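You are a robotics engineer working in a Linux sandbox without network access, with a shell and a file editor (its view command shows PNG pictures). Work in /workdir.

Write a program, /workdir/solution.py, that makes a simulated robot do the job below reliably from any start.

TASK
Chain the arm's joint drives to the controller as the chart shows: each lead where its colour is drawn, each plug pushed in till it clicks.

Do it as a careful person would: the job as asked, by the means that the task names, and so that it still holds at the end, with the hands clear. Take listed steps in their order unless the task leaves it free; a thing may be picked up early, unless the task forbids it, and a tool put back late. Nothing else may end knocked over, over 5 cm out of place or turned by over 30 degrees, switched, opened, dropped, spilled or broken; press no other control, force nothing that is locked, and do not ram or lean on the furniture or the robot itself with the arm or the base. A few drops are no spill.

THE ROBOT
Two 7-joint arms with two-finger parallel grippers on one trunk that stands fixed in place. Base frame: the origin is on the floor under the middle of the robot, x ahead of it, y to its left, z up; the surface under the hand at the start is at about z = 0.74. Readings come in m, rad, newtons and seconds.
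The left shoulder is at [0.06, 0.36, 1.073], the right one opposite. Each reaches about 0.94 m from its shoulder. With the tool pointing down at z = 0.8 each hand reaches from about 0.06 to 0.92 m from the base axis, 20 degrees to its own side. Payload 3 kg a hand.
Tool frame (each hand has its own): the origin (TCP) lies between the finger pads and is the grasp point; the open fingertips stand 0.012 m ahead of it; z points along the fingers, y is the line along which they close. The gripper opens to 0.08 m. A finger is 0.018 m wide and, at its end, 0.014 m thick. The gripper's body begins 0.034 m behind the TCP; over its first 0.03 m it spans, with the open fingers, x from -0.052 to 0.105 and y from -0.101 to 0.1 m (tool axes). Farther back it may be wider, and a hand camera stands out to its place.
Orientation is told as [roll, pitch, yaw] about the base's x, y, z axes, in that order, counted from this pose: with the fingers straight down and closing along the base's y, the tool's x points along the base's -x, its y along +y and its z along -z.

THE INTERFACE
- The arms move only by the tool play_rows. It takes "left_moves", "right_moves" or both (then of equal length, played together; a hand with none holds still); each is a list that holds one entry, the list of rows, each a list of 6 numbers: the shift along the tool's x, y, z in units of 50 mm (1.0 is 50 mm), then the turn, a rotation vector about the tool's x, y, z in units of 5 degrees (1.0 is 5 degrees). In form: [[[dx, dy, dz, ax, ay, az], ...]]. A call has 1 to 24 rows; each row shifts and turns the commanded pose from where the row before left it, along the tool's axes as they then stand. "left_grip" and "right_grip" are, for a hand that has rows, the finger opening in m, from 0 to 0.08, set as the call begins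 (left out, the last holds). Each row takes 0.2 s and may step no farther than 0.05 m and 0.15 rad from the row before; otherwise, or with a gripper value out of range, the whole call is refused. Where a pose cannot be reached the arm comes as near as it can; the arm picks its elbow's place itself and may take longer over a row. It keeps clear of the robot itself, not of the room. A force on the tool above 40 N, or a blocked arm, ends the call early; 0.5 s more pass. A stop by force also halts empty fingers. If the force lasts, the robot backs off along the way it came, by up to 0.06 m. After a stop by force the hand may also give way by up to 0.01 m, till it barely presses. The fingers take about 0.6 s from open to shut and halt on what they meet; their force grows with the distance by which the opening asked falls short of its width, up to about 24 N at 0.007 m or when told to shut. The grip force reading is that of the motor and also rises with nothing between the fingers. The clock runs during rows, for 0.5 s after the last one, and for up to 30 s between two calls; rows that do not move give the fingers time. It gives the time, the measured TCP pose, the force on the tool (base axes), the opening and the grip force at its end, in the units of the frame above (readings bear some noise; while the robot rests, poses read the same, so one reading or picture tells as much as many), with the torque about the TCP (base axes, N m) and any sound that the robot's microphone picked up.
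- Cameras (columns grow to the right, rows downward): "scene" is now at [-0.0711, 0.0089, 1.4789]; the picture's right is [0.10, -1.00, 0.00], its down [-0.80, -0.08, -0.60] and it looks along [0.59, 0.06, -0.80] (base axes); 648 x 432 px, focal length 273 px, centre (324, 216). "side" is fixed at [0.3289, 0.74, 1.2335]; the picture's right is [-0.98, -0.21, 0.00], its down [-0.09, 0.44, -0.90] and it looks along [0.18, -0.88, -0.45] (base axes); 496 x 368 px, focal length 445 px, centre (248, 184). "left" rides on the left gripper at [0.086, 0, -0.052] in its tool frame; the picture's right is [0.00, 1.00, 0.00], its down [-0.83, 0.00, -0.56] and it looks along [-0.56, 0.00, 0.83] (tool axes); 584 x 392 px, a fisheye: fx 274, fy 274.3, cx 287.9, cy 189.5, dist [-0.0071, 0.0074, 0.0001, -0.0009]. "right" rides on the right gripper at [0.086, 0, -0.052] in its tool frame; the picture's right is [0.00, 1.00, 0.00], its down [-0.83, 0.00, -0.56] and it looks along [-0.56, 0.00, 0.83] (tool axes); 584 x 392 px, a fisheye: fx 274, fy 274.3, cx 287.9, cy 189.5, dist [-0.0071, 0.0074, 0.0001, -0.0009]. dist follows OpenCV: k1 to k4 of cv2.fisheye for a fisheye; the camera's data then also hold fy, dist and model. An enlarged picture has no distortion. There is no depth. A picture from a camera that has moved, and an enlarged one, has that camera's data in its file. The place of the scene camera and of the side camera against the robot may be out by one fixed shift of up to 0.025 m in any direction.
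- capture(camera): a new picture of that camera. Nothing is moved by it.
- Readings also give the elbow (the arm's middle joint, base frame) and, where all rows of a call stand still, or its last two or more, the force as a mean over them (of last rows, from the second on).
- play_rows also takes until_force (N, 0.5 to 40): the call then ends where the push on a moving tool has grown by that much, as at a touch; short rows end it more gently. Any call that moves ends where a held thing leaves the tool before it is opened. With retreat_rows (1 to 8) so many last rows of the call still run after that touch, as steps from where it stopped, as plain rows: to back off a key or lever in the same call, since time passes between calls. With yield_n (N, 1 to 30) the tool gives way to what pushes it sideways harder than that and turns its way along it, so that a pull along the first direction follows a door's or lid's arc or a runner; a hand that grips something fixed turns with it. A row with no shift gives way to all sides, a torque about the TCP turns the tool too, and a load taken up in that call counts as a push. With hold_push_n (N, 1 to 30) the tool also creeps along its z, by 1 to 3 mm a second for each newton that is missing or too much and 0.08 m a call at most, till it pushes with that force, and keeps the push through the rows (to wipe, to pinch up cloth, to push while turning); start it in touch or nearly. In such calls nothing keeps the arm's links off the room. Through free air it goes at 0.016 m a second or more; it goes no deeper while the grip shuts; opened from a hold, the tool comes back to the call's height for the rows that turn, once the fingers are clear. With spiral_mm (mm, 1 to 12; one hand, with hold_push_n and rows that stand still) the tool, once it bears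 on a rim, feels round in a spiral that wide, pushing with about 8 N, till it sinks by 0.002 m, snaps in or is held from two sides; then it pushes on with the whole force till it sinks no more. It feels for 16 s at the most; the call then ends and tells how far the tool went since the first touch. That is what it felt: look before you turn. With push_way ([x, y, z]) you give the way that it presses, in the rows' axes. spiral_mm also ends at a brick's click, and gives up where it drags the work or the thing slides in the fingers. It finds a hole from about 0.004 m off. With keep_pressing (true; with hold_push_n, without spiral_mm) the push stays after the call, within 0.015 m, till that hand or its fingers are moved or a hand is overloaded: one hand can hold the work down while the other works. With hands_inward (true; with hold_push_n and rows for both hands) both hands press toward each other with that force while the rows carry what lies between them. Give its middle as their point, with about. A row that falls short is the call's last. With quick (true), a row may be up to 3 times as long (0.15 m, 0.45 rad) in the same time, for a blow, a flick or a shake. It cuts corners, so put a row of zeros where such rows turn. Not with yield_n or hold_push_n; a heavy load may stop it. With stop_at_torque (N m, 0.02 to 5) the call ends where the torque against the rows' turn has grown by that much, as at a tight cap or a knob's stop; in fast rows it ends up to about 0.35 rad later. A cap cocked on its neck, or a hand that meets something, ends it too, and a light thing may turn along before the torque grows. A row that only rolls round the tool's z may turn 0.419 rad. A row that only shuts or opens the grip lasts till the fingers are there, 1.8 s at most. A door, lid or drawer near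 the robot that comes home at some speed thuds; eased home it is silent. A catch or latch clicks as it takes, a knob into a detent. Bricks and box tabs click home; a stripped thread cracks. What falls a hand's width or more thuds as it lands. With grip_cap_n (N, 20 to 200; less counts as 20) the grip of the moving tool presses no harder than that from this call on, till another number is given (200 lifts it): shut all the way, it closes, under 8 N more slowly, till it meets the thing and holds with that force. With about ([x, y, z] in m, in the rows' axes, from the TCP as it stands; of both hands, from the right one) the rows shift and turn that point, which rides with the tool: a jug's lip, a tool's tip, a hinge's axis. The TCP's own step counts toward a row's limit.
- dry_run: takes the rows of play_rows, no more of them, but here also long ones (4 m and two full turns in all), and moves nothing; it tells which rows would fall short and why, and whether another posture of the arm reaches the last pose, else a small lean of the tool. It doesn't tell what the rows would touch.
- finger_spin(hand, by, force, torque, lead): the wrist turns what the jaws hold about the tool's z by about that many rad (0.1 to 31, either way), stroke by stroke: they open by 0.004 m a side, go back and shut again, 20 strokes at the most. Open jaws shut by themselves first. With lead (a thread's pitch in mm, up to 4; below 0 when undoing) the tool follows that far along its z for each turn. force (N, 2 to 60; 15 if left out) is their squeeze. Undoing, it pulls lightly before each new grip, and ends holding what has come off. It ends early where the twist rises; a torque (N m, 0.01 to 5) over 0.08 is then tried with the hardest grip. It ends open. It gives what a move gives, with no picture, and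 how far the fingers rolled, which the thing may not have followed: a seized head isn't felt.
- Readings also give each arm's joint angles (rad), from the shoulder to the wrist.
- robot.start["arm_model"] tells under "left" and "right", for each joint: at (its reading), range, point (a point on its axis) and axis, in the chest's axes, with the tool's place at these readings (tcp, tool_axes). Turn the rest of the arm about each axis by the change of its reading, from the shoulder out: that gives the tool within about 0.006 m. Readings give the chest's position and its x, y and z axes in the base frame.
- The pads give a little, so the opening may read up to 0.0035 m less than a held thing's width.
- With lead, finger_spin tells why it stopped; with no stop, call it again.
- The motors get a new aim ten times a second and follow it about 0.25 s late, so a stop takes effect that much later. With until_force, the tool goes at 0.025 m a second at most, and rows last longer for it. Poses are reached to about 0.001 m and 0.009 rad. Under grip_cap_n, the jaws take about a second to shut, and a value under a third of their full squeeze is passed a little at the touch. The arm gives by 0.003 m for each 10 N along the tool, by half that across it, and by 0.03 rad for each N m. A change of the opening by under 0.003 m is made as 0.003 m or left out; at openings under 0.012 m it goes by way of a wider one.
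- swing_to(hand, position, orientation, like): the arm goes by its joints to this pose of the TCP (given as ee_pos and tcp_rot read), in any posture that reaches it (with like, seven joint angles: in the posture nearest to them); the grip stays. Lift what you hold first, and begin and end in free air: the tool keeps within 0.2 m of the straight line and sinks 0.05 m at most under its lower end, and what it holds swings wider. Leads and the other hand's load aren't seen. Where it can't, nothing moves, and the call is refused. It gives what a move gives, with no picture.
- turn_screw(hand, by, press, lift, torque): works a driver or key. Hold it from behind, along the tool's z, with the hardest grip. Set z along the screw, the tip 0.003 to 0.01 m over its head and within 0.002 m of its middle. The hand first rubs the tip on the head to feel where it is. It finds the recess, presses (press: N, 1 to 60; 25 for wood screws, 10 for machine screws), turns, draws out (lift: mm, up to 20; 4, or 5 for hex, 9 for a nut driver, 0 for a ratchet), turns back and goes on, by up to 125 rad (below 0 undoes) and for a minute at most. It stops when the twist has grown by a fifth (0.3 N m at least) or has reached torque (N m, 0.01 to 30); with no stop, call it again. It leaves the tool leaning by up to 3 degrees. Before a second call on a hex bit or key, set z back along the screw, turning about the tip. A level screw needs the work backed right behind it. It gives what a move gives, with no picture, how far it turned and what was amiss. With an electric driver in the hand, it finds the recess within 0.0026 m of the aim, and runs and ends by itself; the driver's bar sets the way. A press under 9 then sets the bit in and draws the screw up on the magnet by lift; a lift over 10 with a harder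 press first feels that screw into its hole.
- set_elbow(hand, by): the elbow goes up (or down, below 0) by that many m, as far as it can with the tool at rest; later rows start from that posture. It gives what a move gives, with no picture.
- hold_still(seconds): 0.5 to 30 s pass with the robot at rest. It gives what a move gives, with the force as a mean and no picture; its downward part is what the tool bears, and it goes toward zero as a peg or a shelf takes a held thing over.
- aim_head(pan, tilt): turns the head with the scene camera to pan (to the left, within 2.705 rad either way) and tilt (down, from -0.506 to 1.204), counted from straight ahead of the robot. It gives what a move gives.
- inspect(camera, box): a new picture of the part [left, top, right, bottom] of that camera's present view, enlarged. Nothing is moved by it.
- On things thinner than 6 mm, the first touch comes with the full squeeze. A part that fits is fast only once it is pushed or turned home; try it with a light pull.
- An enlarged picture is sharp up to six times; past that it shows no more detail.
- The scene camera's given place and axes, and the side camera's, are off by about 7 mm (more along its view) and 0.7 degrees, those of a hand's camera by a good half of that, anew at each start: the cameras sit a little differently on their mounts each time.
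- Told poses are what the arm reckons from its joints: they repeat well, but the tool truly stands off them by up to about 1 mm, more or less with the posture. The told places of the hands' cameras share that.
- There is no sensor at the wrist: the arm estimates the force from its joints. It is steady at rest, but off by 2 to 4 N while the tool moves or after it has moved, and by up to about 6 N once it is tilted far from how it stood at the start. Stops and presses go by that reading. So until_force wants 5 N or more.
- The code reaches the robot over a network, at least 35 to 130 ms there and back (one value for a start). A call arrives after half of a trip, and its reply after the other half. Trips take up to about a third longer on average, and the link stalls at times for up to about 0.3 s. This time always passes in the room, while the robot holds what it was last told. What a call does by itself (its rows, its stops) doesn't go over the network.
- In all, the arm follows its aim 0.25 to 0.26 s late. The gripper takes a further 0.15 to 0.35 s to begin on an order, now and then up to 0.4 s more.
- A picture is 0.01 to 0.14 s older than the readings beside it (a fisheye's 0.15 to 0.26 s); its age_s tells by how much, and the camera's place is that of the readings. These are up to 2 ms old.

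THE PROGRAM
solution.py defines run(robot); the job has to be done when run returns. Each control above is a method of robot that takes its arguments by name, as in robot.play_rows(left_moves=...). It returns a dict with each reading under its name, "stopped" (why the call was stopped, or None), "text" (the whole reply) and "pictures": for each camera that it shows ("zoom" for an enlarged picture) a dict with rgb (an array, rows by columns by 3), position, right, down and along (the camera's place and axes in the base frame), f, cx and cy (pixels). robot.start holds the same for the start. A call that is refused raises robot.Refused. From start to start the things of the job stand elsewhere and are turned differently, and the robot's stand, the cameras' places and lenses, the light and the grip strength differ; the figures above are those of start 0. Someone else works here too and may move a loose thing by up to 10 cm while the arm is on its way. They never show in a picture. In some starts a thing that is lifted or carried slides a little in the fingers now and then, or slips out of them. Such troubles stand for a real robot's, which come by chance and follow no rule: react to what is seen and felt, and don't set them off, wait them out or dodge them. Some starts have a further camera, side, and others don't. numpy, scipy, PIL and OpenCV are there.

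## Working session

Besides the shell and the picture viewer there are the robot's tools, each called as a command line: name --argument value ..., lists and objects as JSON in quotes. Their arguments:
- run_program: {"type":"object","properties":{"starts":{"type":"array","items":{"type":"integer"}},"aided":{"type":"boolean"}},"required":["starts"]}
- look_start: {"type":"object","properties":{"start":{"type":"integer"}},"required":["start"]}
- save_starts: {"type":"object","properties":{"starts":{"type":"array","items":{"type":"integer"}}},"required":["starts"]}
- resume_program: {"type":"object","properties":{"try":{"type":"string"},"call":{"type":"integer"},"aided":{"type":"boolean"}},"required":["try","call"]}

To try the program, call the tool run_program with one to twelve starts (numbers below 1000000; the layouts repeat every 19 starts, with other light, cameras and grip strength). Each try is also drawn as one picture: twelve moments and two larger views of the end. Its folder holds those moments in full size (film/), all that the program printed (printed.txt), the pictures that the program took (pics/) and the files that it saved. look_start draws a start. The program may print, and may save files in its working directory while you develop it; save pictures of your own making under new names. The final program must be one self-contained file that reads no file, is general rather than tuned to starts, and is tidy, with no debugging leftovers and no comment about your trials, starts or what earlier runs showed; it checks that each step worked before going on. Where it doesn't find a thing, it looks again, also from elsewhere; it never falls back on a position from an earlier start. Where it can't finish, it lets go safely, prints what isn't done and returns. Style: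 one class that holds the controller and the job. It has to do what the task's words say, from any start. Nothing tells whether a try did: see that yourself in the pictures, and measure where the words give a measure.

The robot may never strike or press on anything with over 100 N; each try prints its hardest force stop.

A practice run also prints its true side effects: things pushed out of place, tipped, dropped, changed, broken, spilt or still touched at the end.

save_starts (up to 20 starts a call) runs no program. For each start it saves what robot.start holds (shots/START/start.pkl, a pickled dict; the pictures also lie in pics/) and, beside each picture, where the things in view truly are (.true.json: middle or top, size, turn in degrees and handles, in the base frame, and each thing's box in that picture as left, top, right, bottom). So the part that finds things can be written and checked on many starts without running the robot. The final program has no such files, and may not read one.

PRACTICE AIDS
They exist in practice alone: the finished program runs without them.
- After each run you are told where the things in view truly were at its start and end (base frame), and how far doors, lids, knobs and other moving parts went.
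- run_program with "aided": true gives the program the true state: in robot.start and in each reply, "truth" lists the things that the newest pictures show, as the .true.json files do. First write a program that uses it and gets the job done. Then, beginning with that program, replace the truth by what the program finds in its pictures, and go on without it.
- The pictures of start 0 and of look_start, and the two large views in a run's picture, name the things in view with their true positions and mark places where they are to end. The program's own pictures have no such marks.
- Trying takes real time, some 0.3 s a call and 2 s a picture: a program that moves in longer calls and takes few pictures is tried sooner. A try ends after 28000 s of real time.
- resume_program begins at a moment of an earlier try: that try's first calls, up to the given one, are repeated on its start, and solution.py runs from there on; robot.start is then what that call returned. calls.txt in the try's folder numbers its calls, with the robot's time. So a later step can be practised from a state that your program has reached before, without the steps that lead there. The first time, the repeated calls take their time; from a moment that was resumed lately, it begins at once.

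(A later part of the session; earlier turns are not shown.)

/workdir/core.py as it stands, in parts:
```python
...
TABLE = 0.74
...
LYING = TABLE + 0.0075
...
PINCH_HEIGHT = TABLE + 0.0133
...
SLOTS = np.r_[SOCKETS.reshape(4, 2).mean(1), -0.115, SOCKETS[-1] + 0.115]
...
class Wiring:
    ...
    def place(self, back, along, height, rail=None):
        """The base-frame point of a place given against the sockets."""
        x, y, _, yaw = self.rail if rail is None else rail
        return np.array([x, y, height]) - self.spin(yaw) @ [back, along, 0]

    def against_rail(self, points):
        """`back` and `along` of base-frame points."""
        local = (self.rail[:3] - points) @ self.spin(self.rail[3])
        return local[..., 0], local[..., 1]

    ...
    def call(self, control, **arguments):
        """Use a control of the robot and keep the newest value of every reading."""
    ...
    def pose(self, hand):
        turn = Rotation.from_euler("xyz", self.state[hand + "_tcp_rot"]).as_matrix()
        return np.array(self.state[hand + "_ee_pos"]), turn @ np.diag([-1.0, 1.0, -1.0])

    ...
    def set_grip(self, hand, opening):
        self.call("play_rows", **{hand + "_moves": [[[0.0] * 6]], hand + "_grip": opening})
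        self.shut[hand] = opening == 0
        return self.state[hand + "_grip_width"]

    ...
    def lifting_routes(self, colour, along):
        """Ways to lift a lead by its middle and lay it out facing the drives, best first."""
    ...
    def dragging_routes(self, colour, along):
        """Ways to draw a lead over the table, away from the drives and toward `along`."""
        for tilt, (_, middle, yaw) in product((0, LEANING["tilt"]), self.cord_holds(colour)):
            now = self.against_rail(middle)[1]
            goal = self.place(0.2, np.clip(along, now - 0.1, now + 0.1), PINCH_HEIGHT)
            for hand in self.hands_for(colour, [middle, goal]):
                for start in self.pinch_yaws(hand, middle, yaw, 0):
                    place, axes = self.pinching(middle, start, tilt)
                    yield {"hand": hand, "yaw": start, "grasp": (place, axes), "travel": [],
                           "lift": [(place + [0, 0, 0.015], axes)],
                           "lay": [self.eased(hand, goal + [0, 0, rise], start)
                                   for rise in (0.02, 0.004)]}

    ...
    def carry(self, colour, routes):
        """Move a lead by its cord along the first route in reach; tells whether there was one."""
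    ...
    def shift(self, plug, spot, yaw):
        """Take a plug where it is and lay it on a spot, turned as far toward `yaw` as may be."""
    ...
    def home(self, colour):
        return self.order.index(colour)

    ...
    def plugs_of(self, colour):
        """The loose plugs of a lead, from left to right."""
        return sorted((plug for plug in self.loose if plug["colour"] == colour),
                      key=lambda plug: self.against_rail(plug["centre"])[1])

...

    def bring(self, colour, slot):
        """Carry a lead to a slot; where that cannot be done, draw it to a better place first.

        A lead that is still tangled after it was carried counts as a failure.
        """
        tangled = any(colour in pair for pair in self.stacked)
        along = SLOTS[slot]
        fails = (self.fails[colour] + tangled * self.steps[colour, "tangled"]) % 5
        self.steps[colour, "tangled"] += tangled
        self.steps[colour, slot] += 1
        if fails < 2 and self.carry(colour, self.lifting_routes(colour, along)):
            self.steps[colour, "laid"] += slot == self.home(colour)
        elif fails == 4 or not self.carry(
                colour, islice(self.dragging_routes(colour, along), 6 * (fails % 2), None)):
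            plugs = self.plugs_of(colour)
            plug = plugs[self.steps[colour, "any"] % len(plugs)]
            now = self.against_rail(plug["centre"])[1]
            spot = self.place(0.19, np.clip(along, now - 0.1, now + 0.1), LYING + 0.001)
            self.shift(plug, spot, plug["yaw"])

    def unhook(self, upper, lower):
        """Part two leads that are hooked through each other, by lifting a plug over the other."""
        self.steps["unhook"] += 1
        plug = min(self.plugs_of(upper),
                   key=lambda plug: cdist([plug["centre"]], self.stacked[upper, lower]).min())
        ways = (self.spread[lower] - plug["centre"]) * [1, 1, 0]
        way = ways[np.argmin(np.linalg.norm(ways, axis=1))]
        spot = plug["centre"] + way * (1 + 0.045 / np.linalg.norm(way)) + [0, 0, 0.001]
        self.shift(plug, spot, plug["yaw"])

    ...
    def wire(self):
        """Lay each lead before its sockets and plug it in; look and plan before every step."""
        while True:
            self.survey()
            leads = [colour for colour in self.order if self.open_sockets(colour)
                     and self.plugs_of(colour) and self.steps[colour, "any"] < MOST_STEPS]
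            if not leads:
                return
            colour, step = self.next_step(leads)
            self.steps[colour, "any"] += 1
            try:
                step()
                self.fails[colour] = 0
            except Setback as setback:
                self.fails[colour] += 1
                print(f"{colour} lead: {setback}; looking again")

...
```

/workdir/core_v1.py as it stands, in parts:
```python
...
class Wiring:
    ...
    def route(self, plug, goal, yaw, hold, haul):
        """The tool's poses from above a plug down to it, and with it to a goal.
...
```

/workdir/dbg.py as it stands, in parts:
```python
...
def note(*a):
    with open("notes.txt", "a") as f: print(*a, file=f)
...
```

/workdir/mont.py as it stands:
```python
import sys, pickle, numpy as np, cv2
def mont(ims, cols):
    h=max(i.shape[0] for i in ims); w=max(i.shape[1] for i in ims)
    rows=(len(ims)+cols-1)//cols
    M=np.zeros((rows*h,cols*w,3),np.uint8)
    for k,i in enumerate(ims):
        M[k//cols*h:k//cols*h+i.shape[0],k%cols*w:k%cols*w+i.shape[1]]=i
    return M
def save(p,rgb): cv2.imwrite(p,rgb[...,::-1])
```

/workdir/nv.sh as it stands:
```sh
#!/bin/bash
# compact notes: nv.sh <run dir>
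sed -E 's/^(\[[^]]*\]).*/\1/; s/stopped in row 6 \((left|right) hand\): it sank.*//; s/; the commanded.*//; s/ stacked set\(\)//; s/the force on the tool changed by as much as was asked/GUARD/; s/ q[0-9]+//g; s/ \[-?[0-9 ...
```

View /workdir/view/m1.png

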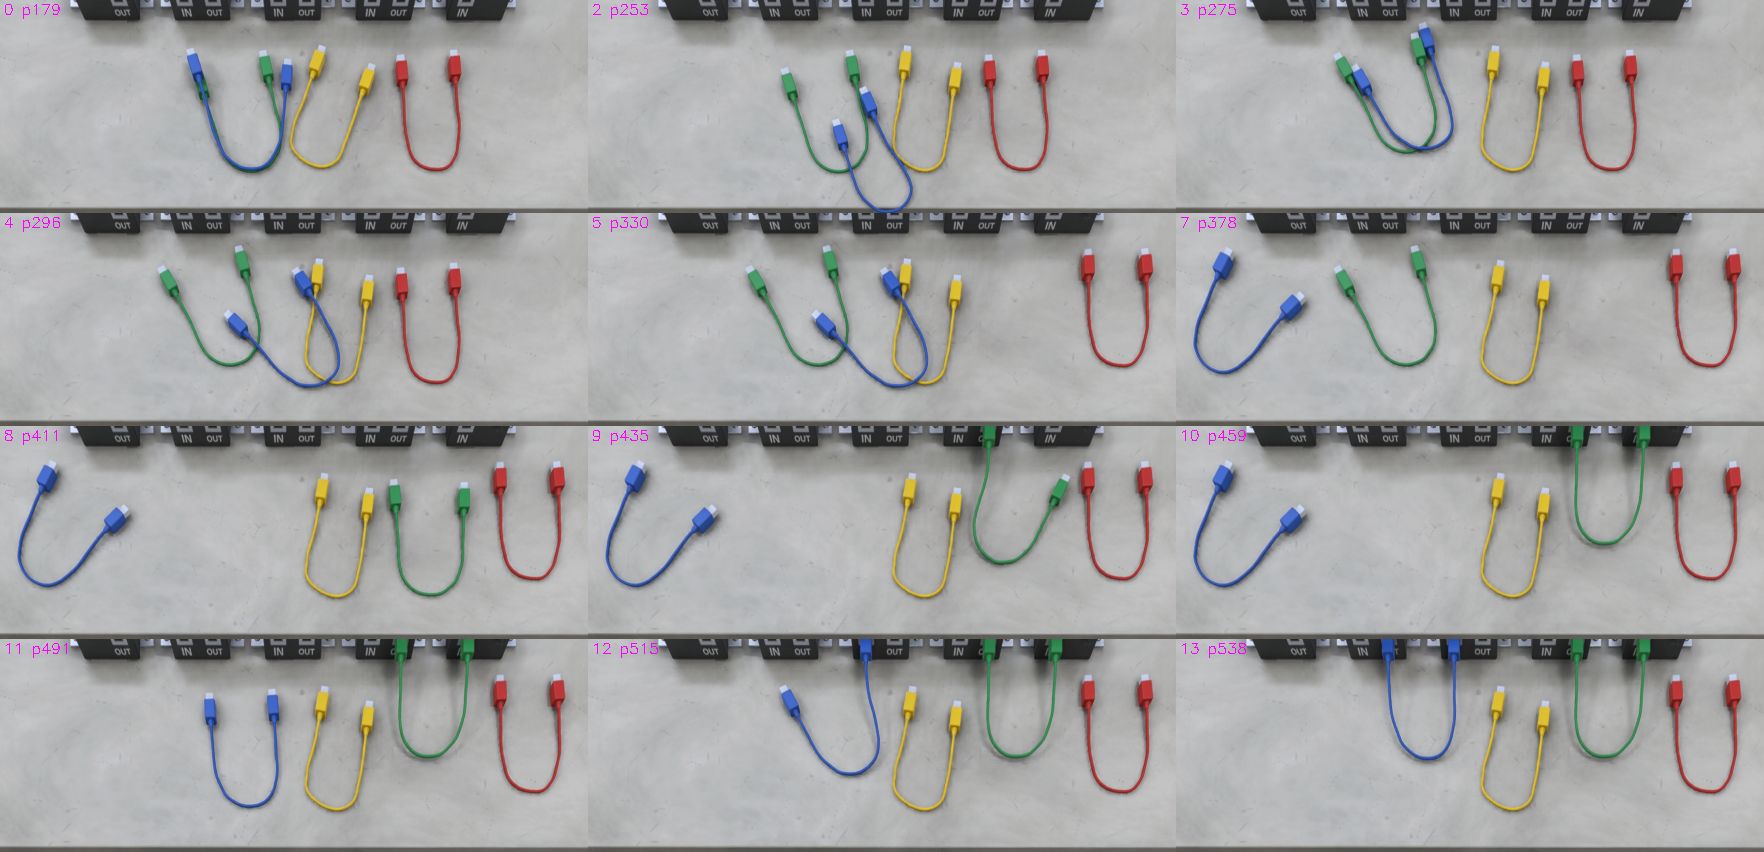

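```bash
cd /workdir && cat > patch5.py <<'EOF'
s=open('core.py').read()
def rep(a,b):
    global s
    assert s.count(a)==1,(s.count(a),a)
    s=s.replace(a,b)
a=s.index('    def bring(self'); b=s.index('    def unhook(self')
s=s[:a]+'''    def bring(self, colour, slot):
        """Carry a lead to a slot; if that fails or leaves it tangled, draw it elsewhere first."""
        self.steps[colour, slot] += 1
        along, fails = SLOTS[slot], self.fails[colour] % 5
        tangled = any(colour in pair for pair in self.stacked)
        in_vain = tangled and self.steps[colour, "tangled"] >= 2
        if fails < 2 and not in_vain and self.carry(colour, self.lifting_routes(colour, along)):
            self.steps[colour, "laid"] += slot == self.home(colour)
            self.steps[colour, "tangled"] += tangled
            return
        self.steps[colour, "tangled"] = 0
        routes = list(self.dragging_routes(colour, along))
        if fails == 4 or not self.carry(colour, routes[::-1] if fails % 2 else routes):
            plugs = self.plugs_of(colour)
            plug = plugs[self.steps[colour, "any"] % len(plugs)]
            now = self.against_rail(plug["centre"])[1]
            spot = self.place(0.19, np.clip(along, now - 0.1, now + 0.1), LYING + 0.001)
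            self.shift(plug, spot, plug["yaw"])

'''+s[b:]
rep('''            now = self.against_rail(middle)[1]
            goal = self.place(0.2, np.clip(along, now - 0.1, now + 0.1), PINCH_HEIGHT)
''','''            back, now = self.against_rail(middle)
            goal = self.place(np.clip(back, 0.2, 0.24), np.clip(along, now - 0.1, now + 0.1),
                              PINCH_HEIGHT)
''')
open('core.py','w').write(s)
EOF
python patch5.py && cat > inject.py <<'EOF'

# ---- practice-only fault injection (tests my own recovery code) ----
class Faulty(Logged):
    def __init__(self, robot):
        super().__init__(robot)
        self.rng = np.random.default_rng(int(robot.start["pictures"]["scene"]["rgb"].sum()) % 99991)
        self.cord_at = set(self.rng.choice(5, 2, replace=False)); self.plug_at, self.off_at = ({int(k)} for k in self.rng.choice(8, 2, replace=False))
        self.nc = self.npl = 0; self.fuse = None
    def take_cord(self, hand, colour, route):
        super().take_cord(hand, colour, route)
        if self.nc in self.cord_at and route["travel"]: self.fuse = int(self.rng.integers(2, 12))
        self.nc += 1
    def take_plug(self, hand, plug, route):
        hold = super().take_plug(hand, plug, route)
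        if self.npl in self.plug_at: self.fuse = int(self.rng.integers(1, 5))
        if self.npl in self.off_at:
            e = self.rng.uniform(-1, 1, 2) * [0.005, 0.005]; note("   FAULT offset", np.round(e*1e3, 1))
            hold = dict(hold, behind=hold["behind"]+e[0], above=hold["above"]+e[1])
        self.npl += 1
        return hold
    def move(self, hand, goal, **k):
        if self.fuse is not None and self.shut[hand]:
            self.fuse -= 1
            if self.fuse < 0:
                self.fuse = None; p = self.pose(hand)[0]
                note("   FAULT drop at", np.round(np.array([*self.against_rail(p), p[2]-TABLE])*1e3))
                self.set_grip(hand, 0.025); self.call("hold_still", seconds=1.0); self.set_grip(hand, 0.0)
        return super().move(hand, goal, **k)
def run(robot):
    try: Faulty(robot).run()
    except Exception: note(_tb.format_exc()); raise
EOF
cat core.py dbg.py inject.py > solution.py && python -c "import solution"; awk 'length>100' core.py
```

```text
(no output)
```

run_program --starts '[0,1,2,3,7,8,10,12,14,16]' --aided true

```text
start 0: the program ran to its end; ended at 734 s after 439 calls; force stops 0; side effects: none; picture: runs/024_start0/film.png
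truly, at the start (base frame, m): network lead middle [0.438, -0.098, 0.743]; network plug middle [0.541, -0.075, 0.747], turned -101.0 degrees; network plug middle [0.524, -0.158, 0.747], turned -101.0 degrees; network lead middle [0.373, 0.232, 0.743]; network plug middle [0.478, 0.22, 0.747], turned -120.0 degrees; network plug middle [0.436, 0.147, 0.747], turned -120.0 degrees; network lead middle [0.397, -0.277, 0.743]; network plug middle [0.497, -0.242, 0.747], turned -95.0 degrees; network plug middle [0.49, -0.326, 0.747], turned -95.0 degrees; network lead middle [0.457, 0.094, 0.743]; network plug middle [0.551, 0.153, 0.747], turned -91.0 degrees; network plug middle [0.55, 0.069, 0.747], turned -90.0 degrees; wiring chart middle [0.848, 0.098, 0.873], turned -86.0 degrees
truly, at the end (base frame, m): network lead middle [0.501, 0.188, 0.761]; network plug middle [0.596, 0.238, 0.775], turned -90.0 degrees; network plug middle [0.596, 0.137, 0.774], turned -90.0 degrees; network lead middle [0.501, 0.042, 0.76]; network plug middle [0.596, 0.093, 0.774], turned -90.0 degrees; network plug middle [0.596, -0.008, 0.774], turned -89.0 degrees; network lead middle [0.501, -0.103, 0.76]; network plug middle [0.596, -0.052, 0.774], turned -90.0 degrees; network plug middle [0.596, -0.153, 0.774], turned -90.0 degrees; network lead middle [0.503, -0.263, 0.761]; network plug middle [0.596, -0.197, 0.774], turned -90.0 degrees; network plug middle [0.596, -0.298, 0.774], turned -90.0 degrees
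All leads are plugged in.

start 1: the program ran to its end; ended at 857 s after 493 calls; force stops 0; side effects: none; picture: runs/024_start1/film.png
truly, at the start (base frame, m): network lead middle [0.465, -0.089, 0.743]; network plug middle [0.514, 0.004, 0.747], turned -51.0 degrees; network plug middle [0.567, -0.062, 0.747], turned -51.0 degrees; network lead middle [0.389, 0.17, 0.743]; network plug middle [0.44, 0.262, 0.747], turned -53.0 degrees; network plug middle [0.491, 0.195, 0.747], turned -53.0 degrees; network lead middle [0.45, -0.249, 0.743]; network plug middle [0.523, -0.173, 0.747], turned -68.0 degrees; network plug middle [0.556, -0.25, 0.747], turned -67.0 degrees; network lead middle [0.495, 0.215, 0.743]; network plug middle [0.599, 0.198, 0.747], turned -123.0 degrees; network plug middle [0.553, 0.127, 0.747], turned -123.0 degrees
truly, at the end (base frame, m): network lead middle [0.551, 0.238, 0.76]; network plug middle [0.646, 0.288, 0.774], turned -90.0 degrees; network plug middle [0.646, 0.187, 0.774], turned -90.0 degrees; network lead middle [0.551, 0.092, 0.76]; network plug middle [0.646, 0.143, 0.774], turned -90.0 degrees; network plug middle [0.646, 0.042, 0.774], turned -90.0 degrees; network lead middle [0.552, -0.052, 0.759]; network plug middle [0.646, -0.002, 0.774], turned -90.0 degrees; network plug middle [0.646, -0.103, 0.774], turned -90.0 degrees; network lead middle [0.552, -0.197, 0.76]; network plug middle [0.646, -0.147, 0.774], turned -90.0 degrees; network plug middle [0.646, -0.248, 0.774], turned -90.0 degrees
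All leads are plugged in.

start 2: the program ran to its end; ended at 696 s after 421 calls; force stops 0; side effects: none; picture: runs/024_start2/film.png
truly, at the start (base frame, m): network lead middle [0.539, -0.009, 0.743]; network plug middle [0.643, -0.026, 0.747], turned -123.0 degrees; network plug middle [0.597, -0.097, 0.747], turned -123.0 degrees; network lead middle [0.49, 0.29, 0.743]; network plug middle [0.595, 0.279, 0.747], turned -119.0 degrees; network plug middle [0.554, 0.206, 0.747], turned -119.0 degrees; network lead middle [0.422, -0.065, 0.743]; network plug middle [0.528, -0.068, 0.747], turned -115.0 degrees; network plug middle [0.492, -0.144, 0.747], turned -115.0 degrees; network lead middle [0.541, 0.132, 0.743]; network plug middle [0.645, 0.121, 0.747], turned -120.0 degrees; network plug middle [0.604, 0.047, 0.747], turned -120.0 degrees
truly, at the end (base frame, m): network lead middle [0.602, 0.238, 0.759]; network plug middle [0.696, 0.288, 0.774], turned -90.0 degrees; network plug middle [0.696, 0.187, 0.774], turned -90.0 degrees; network lead middle [0.601, 0.093, 0.761]; network plug middle [0.696, 0.143, 0.774], turned -90.0 degrees; network plug middle [0.696, 0.042, 0.774], turned -90.0 degrees; network lead middle [0.602, -0.053, 0.759]; network plug middle [0.696, -0.002, 0.774], turned -89.0 degrees; network plug middle [0.696, -0.103, 0.774], turned -90.0 degrees; network lead middle [0.602, -0.197, 0.76]; network plug middle [0.696, -0.147, 0.774], turned -90.0 degrees; network plug middle [0.696, -0.248, 0.774], turned -90.0 degrees
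All leads are plugged in.

start 3: the program ran to its end; ended at 809 s after 544 calls; force stops 0; side effects: none; picture: runs/024_start3/film.png
truly, at the start (base frame, m): network lead middle [0.287, 0.016, 0.743]; network plug middle [0.387, 0.05, 0.747], turned -95.0 degrees; network plug middle [0.379, -0.034, 0.747], turned -95.0 degrees; network lead middle [0.367, 0.325, 0.743]; network plug middle [0.467, 0.358, 0.747], turned -95.0 degrees; network plug middle [0.46, 0.275, 0.747], turned -95.0 degrees; network lead middle [0.328, -0.162, 0.743]; network plug middle [0.419, -0.109, 0.747], turned -83.0 degrees; network plug middle [0.429, -0.192, 0.747], turned -83.0 degrees; network lead middle [0.367, 0.137, 0.743]; network plug middle [0.462, 0.182, 0.747], turned -88.0 degrees; network plug middle [0.465, 0.098, 0.747], turned -88.0 degrees; wiring chart middle [0.725, 0.089, 0.873], turned -93.0 degrees
truly, at the end (base frame, m): network lead middle [0.401, 0.337, 0.76]; network plug middle [0.496, 0.388, 0.774], turned -89.0 degrees; network plug middle [0.496, 0.287, 0.774], turned -90.0 degrees; network lead middle [0.401, 0.193, 0.76]; network plug middle [0.496, 0.243, 0.774], turned -90.0 degrees; network plug middle [0.496, 0.142, 0.774], turned -90.0 degrees; network lead middle [0.401, 0.048, 0.761]; network plug middle [0.496, 0.098, 0.774], turned -90.0 degrees; network plug middle [0.496, -0.003, 0.774], turned -90.0 degrees; network lead middle [0.401, -0.097, 0.767]; network plug middle [0.496, -0.047, 0.774], turned -90.0 degrees; network plug middle [0.496, -0.148, 0.774], turned -90.0 degrees
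All leads are plugged in.

start 7: the program ran to its end; ended at 977 s after 552 calls; force stops 0; side effects: none; picture: runs/024_start7/film.png
truly, at the start (base frame, m): network lead middle [0.316, -0.072, 0.743]; network plug middle [0.421, -0.078, 0.747], turned -117.0 degrees; network plug middle [0.383, -0.153, 0.747], turned -117.0 degrees; network lead middle [0.309, 0.253, 0.743]; network plug middle [0.408, 0.289, 0.747], turned -94.0 degrees; network plug middle [0.403, 0.205, 0.747], turned -94.0 degrees; network lead middle [0.352, -0.344, 0.743]; network plug middle [0.42, -0.263, 0.747], turned -64.0 degrees; network plug middle [0.457, -0.338, 0.747], turned -64.0 degrees; network lead middle [0.305, 0.107, 0.743]; network plug middle [0.409, 0.098, 0.747], turned -118.0 degrees; network plug middle [0.369, 0.024, 0.747], turned -118.0 degrees; wiring chart middle [0.753, 0.037, 0.873], turned -79.0 degrees
truly, at the end (base frame, m): network lead middle [0.401, 0.189, 0.762]; network plug middle [0.496, 0.238, 0.774], turned -90.0 degrees; network plug middle [0.495, 0.137, 0.774], turned -91.0 degrees; network lead middle [0.401, 0.043, 0.761]; network plug middle [0.496, 0.093, 0.775], turned -90.0 degrees; network plug middle [0.496, -0.008, 0.774], turned -90.0 degrees; network lead middle [0.401, -0.102, 0.76]; network plug middle [0.496, -0.052, 0.774], turned -90.0 degrees; network plug middle [0.496, -0.153, 0.774], turned -90.0 degrees; network lead middle [0.401, -0.25, 0.769]; network plug middle [0.496, -0.298, 0.774], turned 90.0 degrees; network plug middle [0.496, -0.197, 0.774], turned 90.0 degrees
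All leads are plugged in.

start 8: the program ran to its end; ended at 861 s after 502 calls; force stops 0; side effects: none; picture: runs/024_start8/film.png
truly, at the start (base frame, m): network lead middle [0.4, -0.153, 0.744]; network plug middle [0.507, -0.114, 0.747], turned -105.0 degrees; network plug middle [0.484, -0.195, 0.747], turned -106.0 degrees; network lead middle [0.306, 0.141, 0.744]; network plug middle [0.407, 0.171, 0.747], turned -97.0 degrees; network plug middle [0.397, 0.088, 0.748], turned -96.0 degrees; network lead middle [0.265, -0.206, 0.743]; network plug middle [0.36, -0.16, 0.748], turned -88.0 degrees; network plug middle [0.363, -0.243, 0.747], turned -87.0 degrees; network lead middle [0.385, 0.06, 0.743]; network plug middle [0.488, 0.08, 0.747], turned -102.0 degrees; network plug middle [0.47, -0.002, 0.747], turned -102.0 degrees; wiring chart middle [0.756, -0.102, 0.873], turned -93.0 degrees
truly, at the end (base frame, m): network lead middle [0.455, 0.116, 0.761]; network plug middle [0.546, 0.188, 0.774], turned -90.0 degrees; network plug middle [0.546, 0.087, 0.774], turned -90.0 degrees; network lead middle [0.452, -0.007, 0.76]; network plug middle [0.546, 0.043, 0.774], turned -90.0 degrees; network plug middle [0.546, -0.058, 0.774], turned -90.0 degrees; network lead middle [0.452, -0.154, 0.759]; network plug middle [0.546, -0.102, 0.774], turned -90.0 degrees; network plug middle [0.546, -0.203, 0.774], turned -90.0 degrees; network lead middle [0.451, -0.299, 0.77]; network plug middle [0.546, -0.348, 0.774], turned 90.0 degrees; network plug middle [0.546, -0.247, 0.774], turned 90.0 degrees
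All leads are plugged in.

start 10: the program ran to its end; ended at 1091 s after 692 calls; force stops 0; side effects: none; picture: runs/024_start10/film.png
truly, at the start (base frame, m): network lead middle [0.471, -0.059, 0.743]; network plug middle [0.564, -0.012, 0.747], turned -87.0 degrees; network plug middle [0.569, -0.096, 0.747], turned -87.0 degrees; network lead middle [0.429, 0.168, 0.743]; network plug middle [0.533, 0.181, 0.747], turned -106.0 degrees; network plug middle [0.51, 0.101, 0.747], turned -106.0 degrees; network lead middle [0.53, -0.238, 0.743]; network plug middle [0.596, -0.156, 0.747], turned -62.0 degrees; network plug middle [0.635, -0.231, 0.747], turned -62.0 degrees; network lead middle [0.534, 0.102, 0.743]; network plug middle [0.638, 0.117, 0.747], turned -105.0 degrees; network plug middle [0.616, 0.036, 0.747], turned -105.0 degrees
truly, at the end (base frame, m): network lead middle [0.601, 0.237, 0.761]; network plug middle [0.696, 0.288, 0.774], turned -90.0 degrees; network plug middle [0.696, 0.187, 0.774], turned -90.0 degrees; network lead middle [0.601, 0.092, 0.763]; network plug middle [0.696, 0.143, 0.774], turned -90.0 degrees; network plug middle [0.696, 0.042, 0.774], turned -90.0 degrees; network lead middle [0.601, -0.053, 0.762]; network plug middle [0.696, -0.002, 0.775], turned -90.0 degrees; network plug middle [0.696, -0.103, 0.774], turned -90.0 degrees; network lead middle [0.477, 0.05, 0.743]; network plug middle [0.573, 0.088, 0.747], turned -91.0 degrees; network plug middle [0.574, 0.019, 0.747], turned -84.0 degrees
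Not plugged in: green.

start 12: the program ran to its end; ended at 797 s after 452 calls; force stops 0; side effects: none; picture: runs/024_start12/film.png
truly, at the start (base frame, m): network lead middle [0.463, -0.03, 0.743]; network plug middle [0.566, -0.048, 0.747], turned -123.0 degrees; network plug middle [0.52, -0.118, 0.747], turned -123.0 degrees; network lead middle [0.426, 0.159, 0.745]; network plug middle [0.488, 0.244, 0.747], turned -59.0 degrees; network plug middle [0.53, 0.172, 0.748], turned -60.0 degrees; network lead middle [0.433, -0.292, 0.743]; network plug middle [0.51, -0.22, 0.747], turned -71.0 degrees; network plug middle [0.537, -0.3, 0.747], turned -71.0 degrees; network lead middle [0.47, 0.089, 0.743]; network plug middle [0.571, 0.117, 0.747], turned -96.0 degrees; network plug middle [0.56, 0.034, 0.747], turned -98.0 degrees
truly, at the end (base frame, m): network lead middle [0.552, 0.188, 0.759]; network plug middle [0.646, 0.238, 0.774], turned -90.0 degrees; network plug middle [0.646, 0.137, 0.774], turned -90.0 degrees; network lead middle [0.551, 0.042, 0.76]; network plug middle [0.646, 0.093, 0.774], turned -90.0 degrees; network plug middle [0.646, -0.008, 0.774], turned -90.0 degrees; network lead middle [0.551, -0.102, 0.761]; network plug middle [0.646, -0.052, 0.774], turned -90.0 degrees; network plug middle [0.646, -0.153, 0.774], turned -90.0 degrees; network lead middle [0.552, -0.247, 0.76]; network plug middle [0.646, -0.197, 0.774], turned -90.0 degrees; network plug middle [0.646, -0.298, 0.774], turned -90.0 degrees
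All leads are plugged in.

start 14: the program ran to its end; ended at 915 s after 558 calls; force stops 0; side effects: none; picture: runs/024_start14/film.png
truly, at the start (base frame, m): network lead middle [0.419, 0.021, 0.743]; network plug middle [0.516, 0.063, 0.747], turned -90.0 degrees; network plug middle [0.515, -0.021, 0.747], turned -90.0 degrees; network lead middle [0.262, 0.306, 0.743]; network plug middle [0.352, 0.362, 0.747], turned -81.0 degrees; network plug middle [0.364, 0.279, 0.747], turned -81.0 degrees; network lead middle [0.338, -0.165, 0.743]; network plug middle [0.414, -0.092, 0.747], turned -70.0 degrees; network plug middle [0.444, -0.171, 0.747], turned -70.0 degrees; network lead middle [0.397, 0.237, 0.743]; network plug middle [0.488, 0.299, 0.747], turned -86.0 degrees; network plug middle [0.494, 0.215, 0.747], turned -86.0 degrees; wiring chart middle [0.76, 0.221, 0.873], turned -90.0 degrees
truly, at the end (base frame, m): network lead middle [0.451, 0.338, 0.761]; network plug middle [0.546, 0.388, 0.774], turned -90.0 degrees; network plug middle [0.546, 0.287, 0.774], turned -90.0 degrees; network lead middle [0.451, 0.193, 0.759]; network plug middle [0.546, 0.243, 0.774], turned -90.0 degrees; network plug middle [0.546, 0.142, 0.774], turned -90.0 degrees; network lead middle [0.451, 0.046, 0.769]; network plug middle [0.546, -0.003, 0.774], turned 90.0 degrees; network plug middle [0.546, 0.098, 0.774], turned 90.0 degrees; network lead middle [0.453, -0.11, 0.76]; network plug middle [0.546, -0.047, 0.774], turned -90.0 degrees; network plug middle [0.546, -0.148, 0.774], turned -90.0 degrees
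All leads are plugged in.

start 16: the program ran to its end; ended at 818 s after 474 calls; force stops 0; side effects: none; picture: runs/024_start16/film.png
truly, at the start (base frame, m): network lead middle [0.395, -0.09, 0.743]; network plug middle [0.455, -0.004, 0.747], turned -59.0 degrees; network plug middle [0.499, -0.075, 0.747], turned -59.0 degrees; network lead middle [0.355, 0.241, 0.743]; network plug middle [0.455, 0.275, 0.747], turned -95.0 degrees; network plug middle [0.447, 0.191, 0.747], turned -95.0 degrees; network lead middle [0.399, -0.263, 0.743]; network plug middle [0.463, -0.179, 0.747], turned -61.0 degrees; network plug middle [0.503, -0.253, 0.747], turned -61.0 degrees; network lead middle [0.405, 0.081, 0.743]; network plug middle [0.489, 0.144, 0.747], turned -76.0 degrees; network plug middle [0.509, 0.063, 0.747], turned -76.0 degrees; wiring chart middle [0.757, 0.137, 0.873], turned -94.0 degrees
truly, at the end (base frame, m): network lead middle [0.451, 0.238, 0.768]; network plug middle [0.546, 0.187, 0.774], turned 90.0 degrees; network plug middle [0.546, 0.288, 0.774], turned 89.0 degrees; network lead middle [0.451, 0.093, 0.76]; network plug middle [0.546, 0.143, 0.774], turned -90.0 degrees; network plug middle [0.546, 0.042, 0.774], turned -90.0 degrees; network lead middle [0.452, -0.052, 0.76]; network plug middle [0.546, -0.002, 0.774], turned -90.0 degrees; network plug middle [0.546, -0.103, 0.774], turned -90.0 degrees; network lead middle [0.452, -0.197, 0.761]; network plug middle [0.546, -0.147, 0.774], turned -90.0 degrees; network plug middle [0.546, -0.248, 0.775], turned -90.0 degrees
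All leads are plugged in.
```

```bash
cd /workdir && f(){ echo "== $1"; ./nv.sh runs/024_start$1 700 | sed -E 's/\| take [a-z]+ [A-Z]\([^)]*\)//; s/ j6 [-0-9.]*//; s/ w 0.01[56][0-9]*//g; s/ z 0.75[0-9]*//; s/ along [-+0-9.]* z [-+0-9.]*//; s/\[0.0[^]]*\]//; s/ r [0-9]+s\]/]/; s/; looking again//; s/\| +\|/|/g' | grep -v '^calib' | grep -vE '^\[[0-9]+s\] SEAT [A-Z]\([^)]*\) in [0-9] *\| push True back [0-9.]* *$' | cut -c1-260; }; f 10; f 7; f 3
```

```text
== 10
[39s] BRING blue to -115 ['bg'] | cord left [337. 104.] b210 moved 1.7
[98s] BRING yellow to 50 | cord left [292. 352.] b236 moved 1.8
[221s] BRING red to 340 | cord right [230. 553.] b235 moved 1.6
[281s] BRING green to 485 | cord right [229. 171.] b236 moved 2.3 w 0.0025 | FAULT drop at [ 73. 211. 237.] | PRINT green lead: the cord slipped from the fingers
[322s] BRING green to 485 | dl | dl | cord right [266. 204.] b236 moved 2.3 w 0.0029 | FAULT drop at [110. 218. 237.] | PRINT green lead: the cord slipped from the fingers
[364s] BRING green to 485 | no route SHIFT G(81,265 y1 e2,24,-1) | to [190. 365.]  w 0.025 z 0.8469 | PRINT green lead: the plug is no longer where it was seen
[380s] BRING green to 485 | no route SHIFT G(81,193 y15 e24,-3,15 t8 h53) | to [190. 293.]  w 0.025 z 0.8472 | PRINT green lead: the plug is no longer where it was seen
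[397s] BRING green to 485 | SHIFT G(80,265 y0 e3,24,-2) | to [190. 365.]  w 0.025 z 0.8481 | PRINT green lead: the plug is no longer where it was seen
[411s] BRING green to 485 | no route | no route SHIFT G(81,193 y15 e24,-3,15 t8 h53) | to [190. 293.]  w 0.025 z 0.8473 | PRINT green lead: the plug is no longer where it was seen
[428s] BRING red to 340 | cord right [234. 340.] b236 moved 2.5
[486s] BRING green to 485 | no route | no route SHIFT G(81,265 y0 e4,17,-4) | to [190. 365.]  w 0.025 z 0.8481 | PRINT green lead: the plug is no longer where it was seen
[501s] BRING green to 485 | no route SHIFT G(81,193 y15 e24,-3,15 t8 h53) | to [190. 293.]  w 0.025 z 0.8477 | PRINT green lead: the plug is no longer where it was seen
[518s] BRING green to 485 | no route SHIFT G(81,265 y1 e5,17,-4) | to [190. 365.]  w 0.025 z 0.8468 | PRINT green lead: the plug is no longer where it was seen
[534s] BRING green to 485 | SHIFT G(81,192 y16 e24,-3,16 t8 h53) | to [190. 293.]  w 0.025 z 0.8477 | PRINT green lead: the plug is no longer where it was seen
[550s] BRING green to 485 | no route | no route SHIFT G(80,264 y1 e6,17,-3) | to [190. 365.]  w 0.025 z 0.8474 | PRINT green lead: the plug is no longer where it was seen
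[565s] BRING green to 485 | no route | no route SHIFT G(81,193 y15 e24,-3,15 t8 h53) | to [190. 293.]  w 0.025 z 0.8476 | PRINT green lead: the plug is no longer where it was seen
[581s] BRING green to 485 | no route SHIFT G(80,265 y1 e6,17,-3) | to [190. 365.]  w 0.025 z 0.8472 | PRINT green lead: the plug is no longer where it was seen
[597s] BRING green to 485 | no route SHIFT G(81,193 y15 e24,-3,15 t8 h53) | to [190. 293.]  w 0.025 z 0.8475 | PRINT green lead: the plug is no longer where it was seen
[614s] BRING green to 485 | SHIFT G(81,265 y1 e6,17,-3) | to [190. 365.]  w 0.025 z 0.8479 | PRINT green lead: the plug is no longer where it was seen
[629s] BRING green to 485 | no route | no route SHIFT G(80,192 y16 e25,-3,16 t8 h53) | to [190. 293.]  w 0.025 z 0.8494 | PRINT green lead: the plug is no longer where it was seen
[647s] BRING green to 485 | no route | no route SHIFT G(80,264 y2 e6,17,-3) | to [190. 365.]  w 0.025 z 0.8478 | PRINT green lead: the plug is no longer where it was seen
[664s] BRING green to 485 | no route SHIFT G(81,193 y14 e24,-3,15 t8 h53) | to [190. 293.]  w 0.025 z 0.8473 | PRINT green lead: the plug is no longer where it was seen
[682s] BRING green to 485 | no route SHIFT G(80,265 y1 e6,17,-3) | to [190. 365.]  w 0.025 z 0.8470 | PRINT green lead: the plug is no longer where it was seen
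[697s] BRING green to 485 | SHIFT G(81,193 y16 e24,-3,16 t8 h53) | to [190. 293.]  w 0.025 z 0.8474 | PRINT green lead: the plug is no longer where it was seen
[715s] BRING green to 485 | no route | no route SHIFT G(80,265 y1 e5,17,-4) | to [190. 365.]  w 0.025 z 0.8477 | PRINT green lead: the plug is no longer where it was seen
[731s] BRING green to 485 | no route | no route SHIFT G(81,192 y15 e24,-3,16 t8 h53) | to [190. 293.]  w 0.025 z 0.8460 | PRINT green lead: the plug is no longer where it was seen
[750s] BRING green to 485 | no route SHIFT G(80,264 y1 e6,17,-3) | to [190. 365.]  w 0.025 z 0.8480 | PRINT green lead: the plug is no longer where it was seen
[765s] BRING green to 485 | no route SHIFT G(81,193 y15 e23,-3,15 t8 h53) | to [190. 293.]  w 0.025 z 0.8474 | PRINT green lead: the plug is no longer where it was seen
[781s] BRING green to 485 | SHIFT G(81,265 y1 e6,17,-3) | to [190. 365.]  w 0.025 z 0.8476 | PRINT green lead: the plug is no longer where it was seen
[796s] BRING blue to 195 | cord left [ 210. -114.] b235 moved 1.7
[856s] BRING red to 340 ['bg'] | cord right [234. 339.] b237 moved 2.4
[914s] SEAT B(84,241 y1 e3,-1,-0) in 3  | FAULT offset [-1.8 | 1.9] | push True back 28.5 
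[1019s] SEAT R(70,278 y26) in 4  | FAULT drop at [ 94. 285. | 64.] | PRINT red lead: the plug slipped from the fingers
[1091s] | PRINT Not plugged in: green.

== 7
[41s] BRING red to 651 | cord right [208. 610.] b212 moved 0.5
[109s] BRING green to 485 | cord left [254. 103.] b236 moved 1.1
[172s] BRING green to 485 | cord left [238. 487.] b237 moved 1.4 | FAULT drop at [110. 486. 239.] | PRINT green lead: the cord slipped from the fingers
[222s] BRING blue to 195 | cord right [259. -19.] b235 moved 0.5 w 0.0029 | FAULT drop at [110. 196. 236.] | PRINT blue lead: the cord slipped from the fingers
[275s] BRING blue to 195 | cord left [283. 176.] b235 moved 0.7
[404s] BRING yellow to 50 | cord right [242. 285.] b236 moved 0.3
[467s] SEAT Y(88,89 y4) in 1  | FAULT offset [-0.4 | 3.8] | push True back 29.1
[543s] BRING green to 485 | no route | cord left [101. 441.] b200 moved 2.8 DRAG z0.7560
[577s] BRING green to 485 | cord right [115. 475.] b242 moved 1.4 hang 0.211
[649s] SEAT G(121,542 y-17 e-1,1,-180) in 7 | ! | None SHORT | ! | None SHORT | miss right [ 0.376 -0.3 | 0.797] err [ 2.6 | 1.2 16.9] {} [0.515, 0.272, 0.037, 3.037, 0.682, -0.578, 0.215]  w 0.0252 z 0.8136 | PRINT green lead: the arm fell short
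[672s] SEAT G(121,542 y-18 e-1,1,180) in 7  | FAULT drop at [132. 540. | 65.] | PRINT green lead: the plug slipped from the fingers
[712s] SHIFT G(97,472 y-19 e-2,1,-179) | to [ 80. 435.]  | ! | stopped in row 2: GUARD
[780s] SEAT G(56,424 y24 e0,0,180) in 6 | ! | None SHORT | ! | None SHORT | miss right [ 0.441 -0.192 | 0.765] err [ 1.3 | 0.4 11.4] {'guard': 8} [0.379, 0.473, 0.028, 2.8, -0.01, -0.571, -0.024]  w 0.0251 z 0.7761 | PRINT green lead: the arm fell short
[835s] BRING red to 340 | cord right [216. 650.] b235 moved 0.8 w 0.0027
[976s] | PRINT All leads are plugged in.

== 3
[37s] BRING green to -115 | cord left [198. 252.] b212 moved 1.8 | FAULT drop at [ 110. -114. | 239.] | PRINT green lead: the cord slipped from the fingers
[85s] BRING blue to 195 | cord right [201. | 61.] b236 moved 0.4
[184s] SEAT B(60,142 y17) in 2  | FAULT offset [-1.1 -4.4] | push True back 28.0
[223s] BRING yellow to 50 | cord left [276. 368.] b235 moved 2.3 | FAULT drop at [110. 384. 236.] | PRINT yellow lead: the cord slipped from the fingers
[264s] BRING yellow to 50 | dr | dr | cord left [298. 350.] b235 moved 1.5
[368s] SEAT Y(75,-13 y27) in 0 | dr  | push True back 27.8 | ! | None SHORT | ! | None SHORT | miss left [0.39 | 0.388 0.98 ] err [ 16.1 | -0.2 -34.4] {} [-2.738, 0.592, 2.32, 3.033, -1.093, 0.278, 0.62]
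[407s] BRING red to 340 | cord left [237. 558.] b236 moved 1.7 w 0.0028
[538s] BRING green to 485 | no route | cord left [170. -93.] b200 moved 3.0 DRAG z0.7560
[566s] BRING green to 485 | dr | dr | dr | dr | dr | dr | dr | dl | dr | dl | no route | dr | dr | dr | dr | dl | dr | dl | cord right [238. | 7.] b238 moved 0.6 DRAG z0.7533 w 0.0028
[601s] BRING green to 485 | dr | dr | dr | dr | dr | dr | dr | dr | dr | dr | dr | dr | dr | dr | dr | dr | dr | dr | dr | dl | dr | dl | dr | dr | no route | dr | dr | dr | dr | dr | dr | dr | dr | dr | dr | dl | dr | dr | dr | dl | dr | dr | cord right [256.
[636s] BRING green to 485 | cord right [311. 194.] b236 moved 0.7
[697s] SEAT G(82,449 y-1) in 6  | FAULT drop at [ 57. 435. | 51.] | PRINT green lead: the plug slipped from the fingers
[808s] | PRINT All leads are plugged in.
```

```bash
cd /workdir && python top.py runs/024_start10 ":15" 3
```

```text
39 15
```

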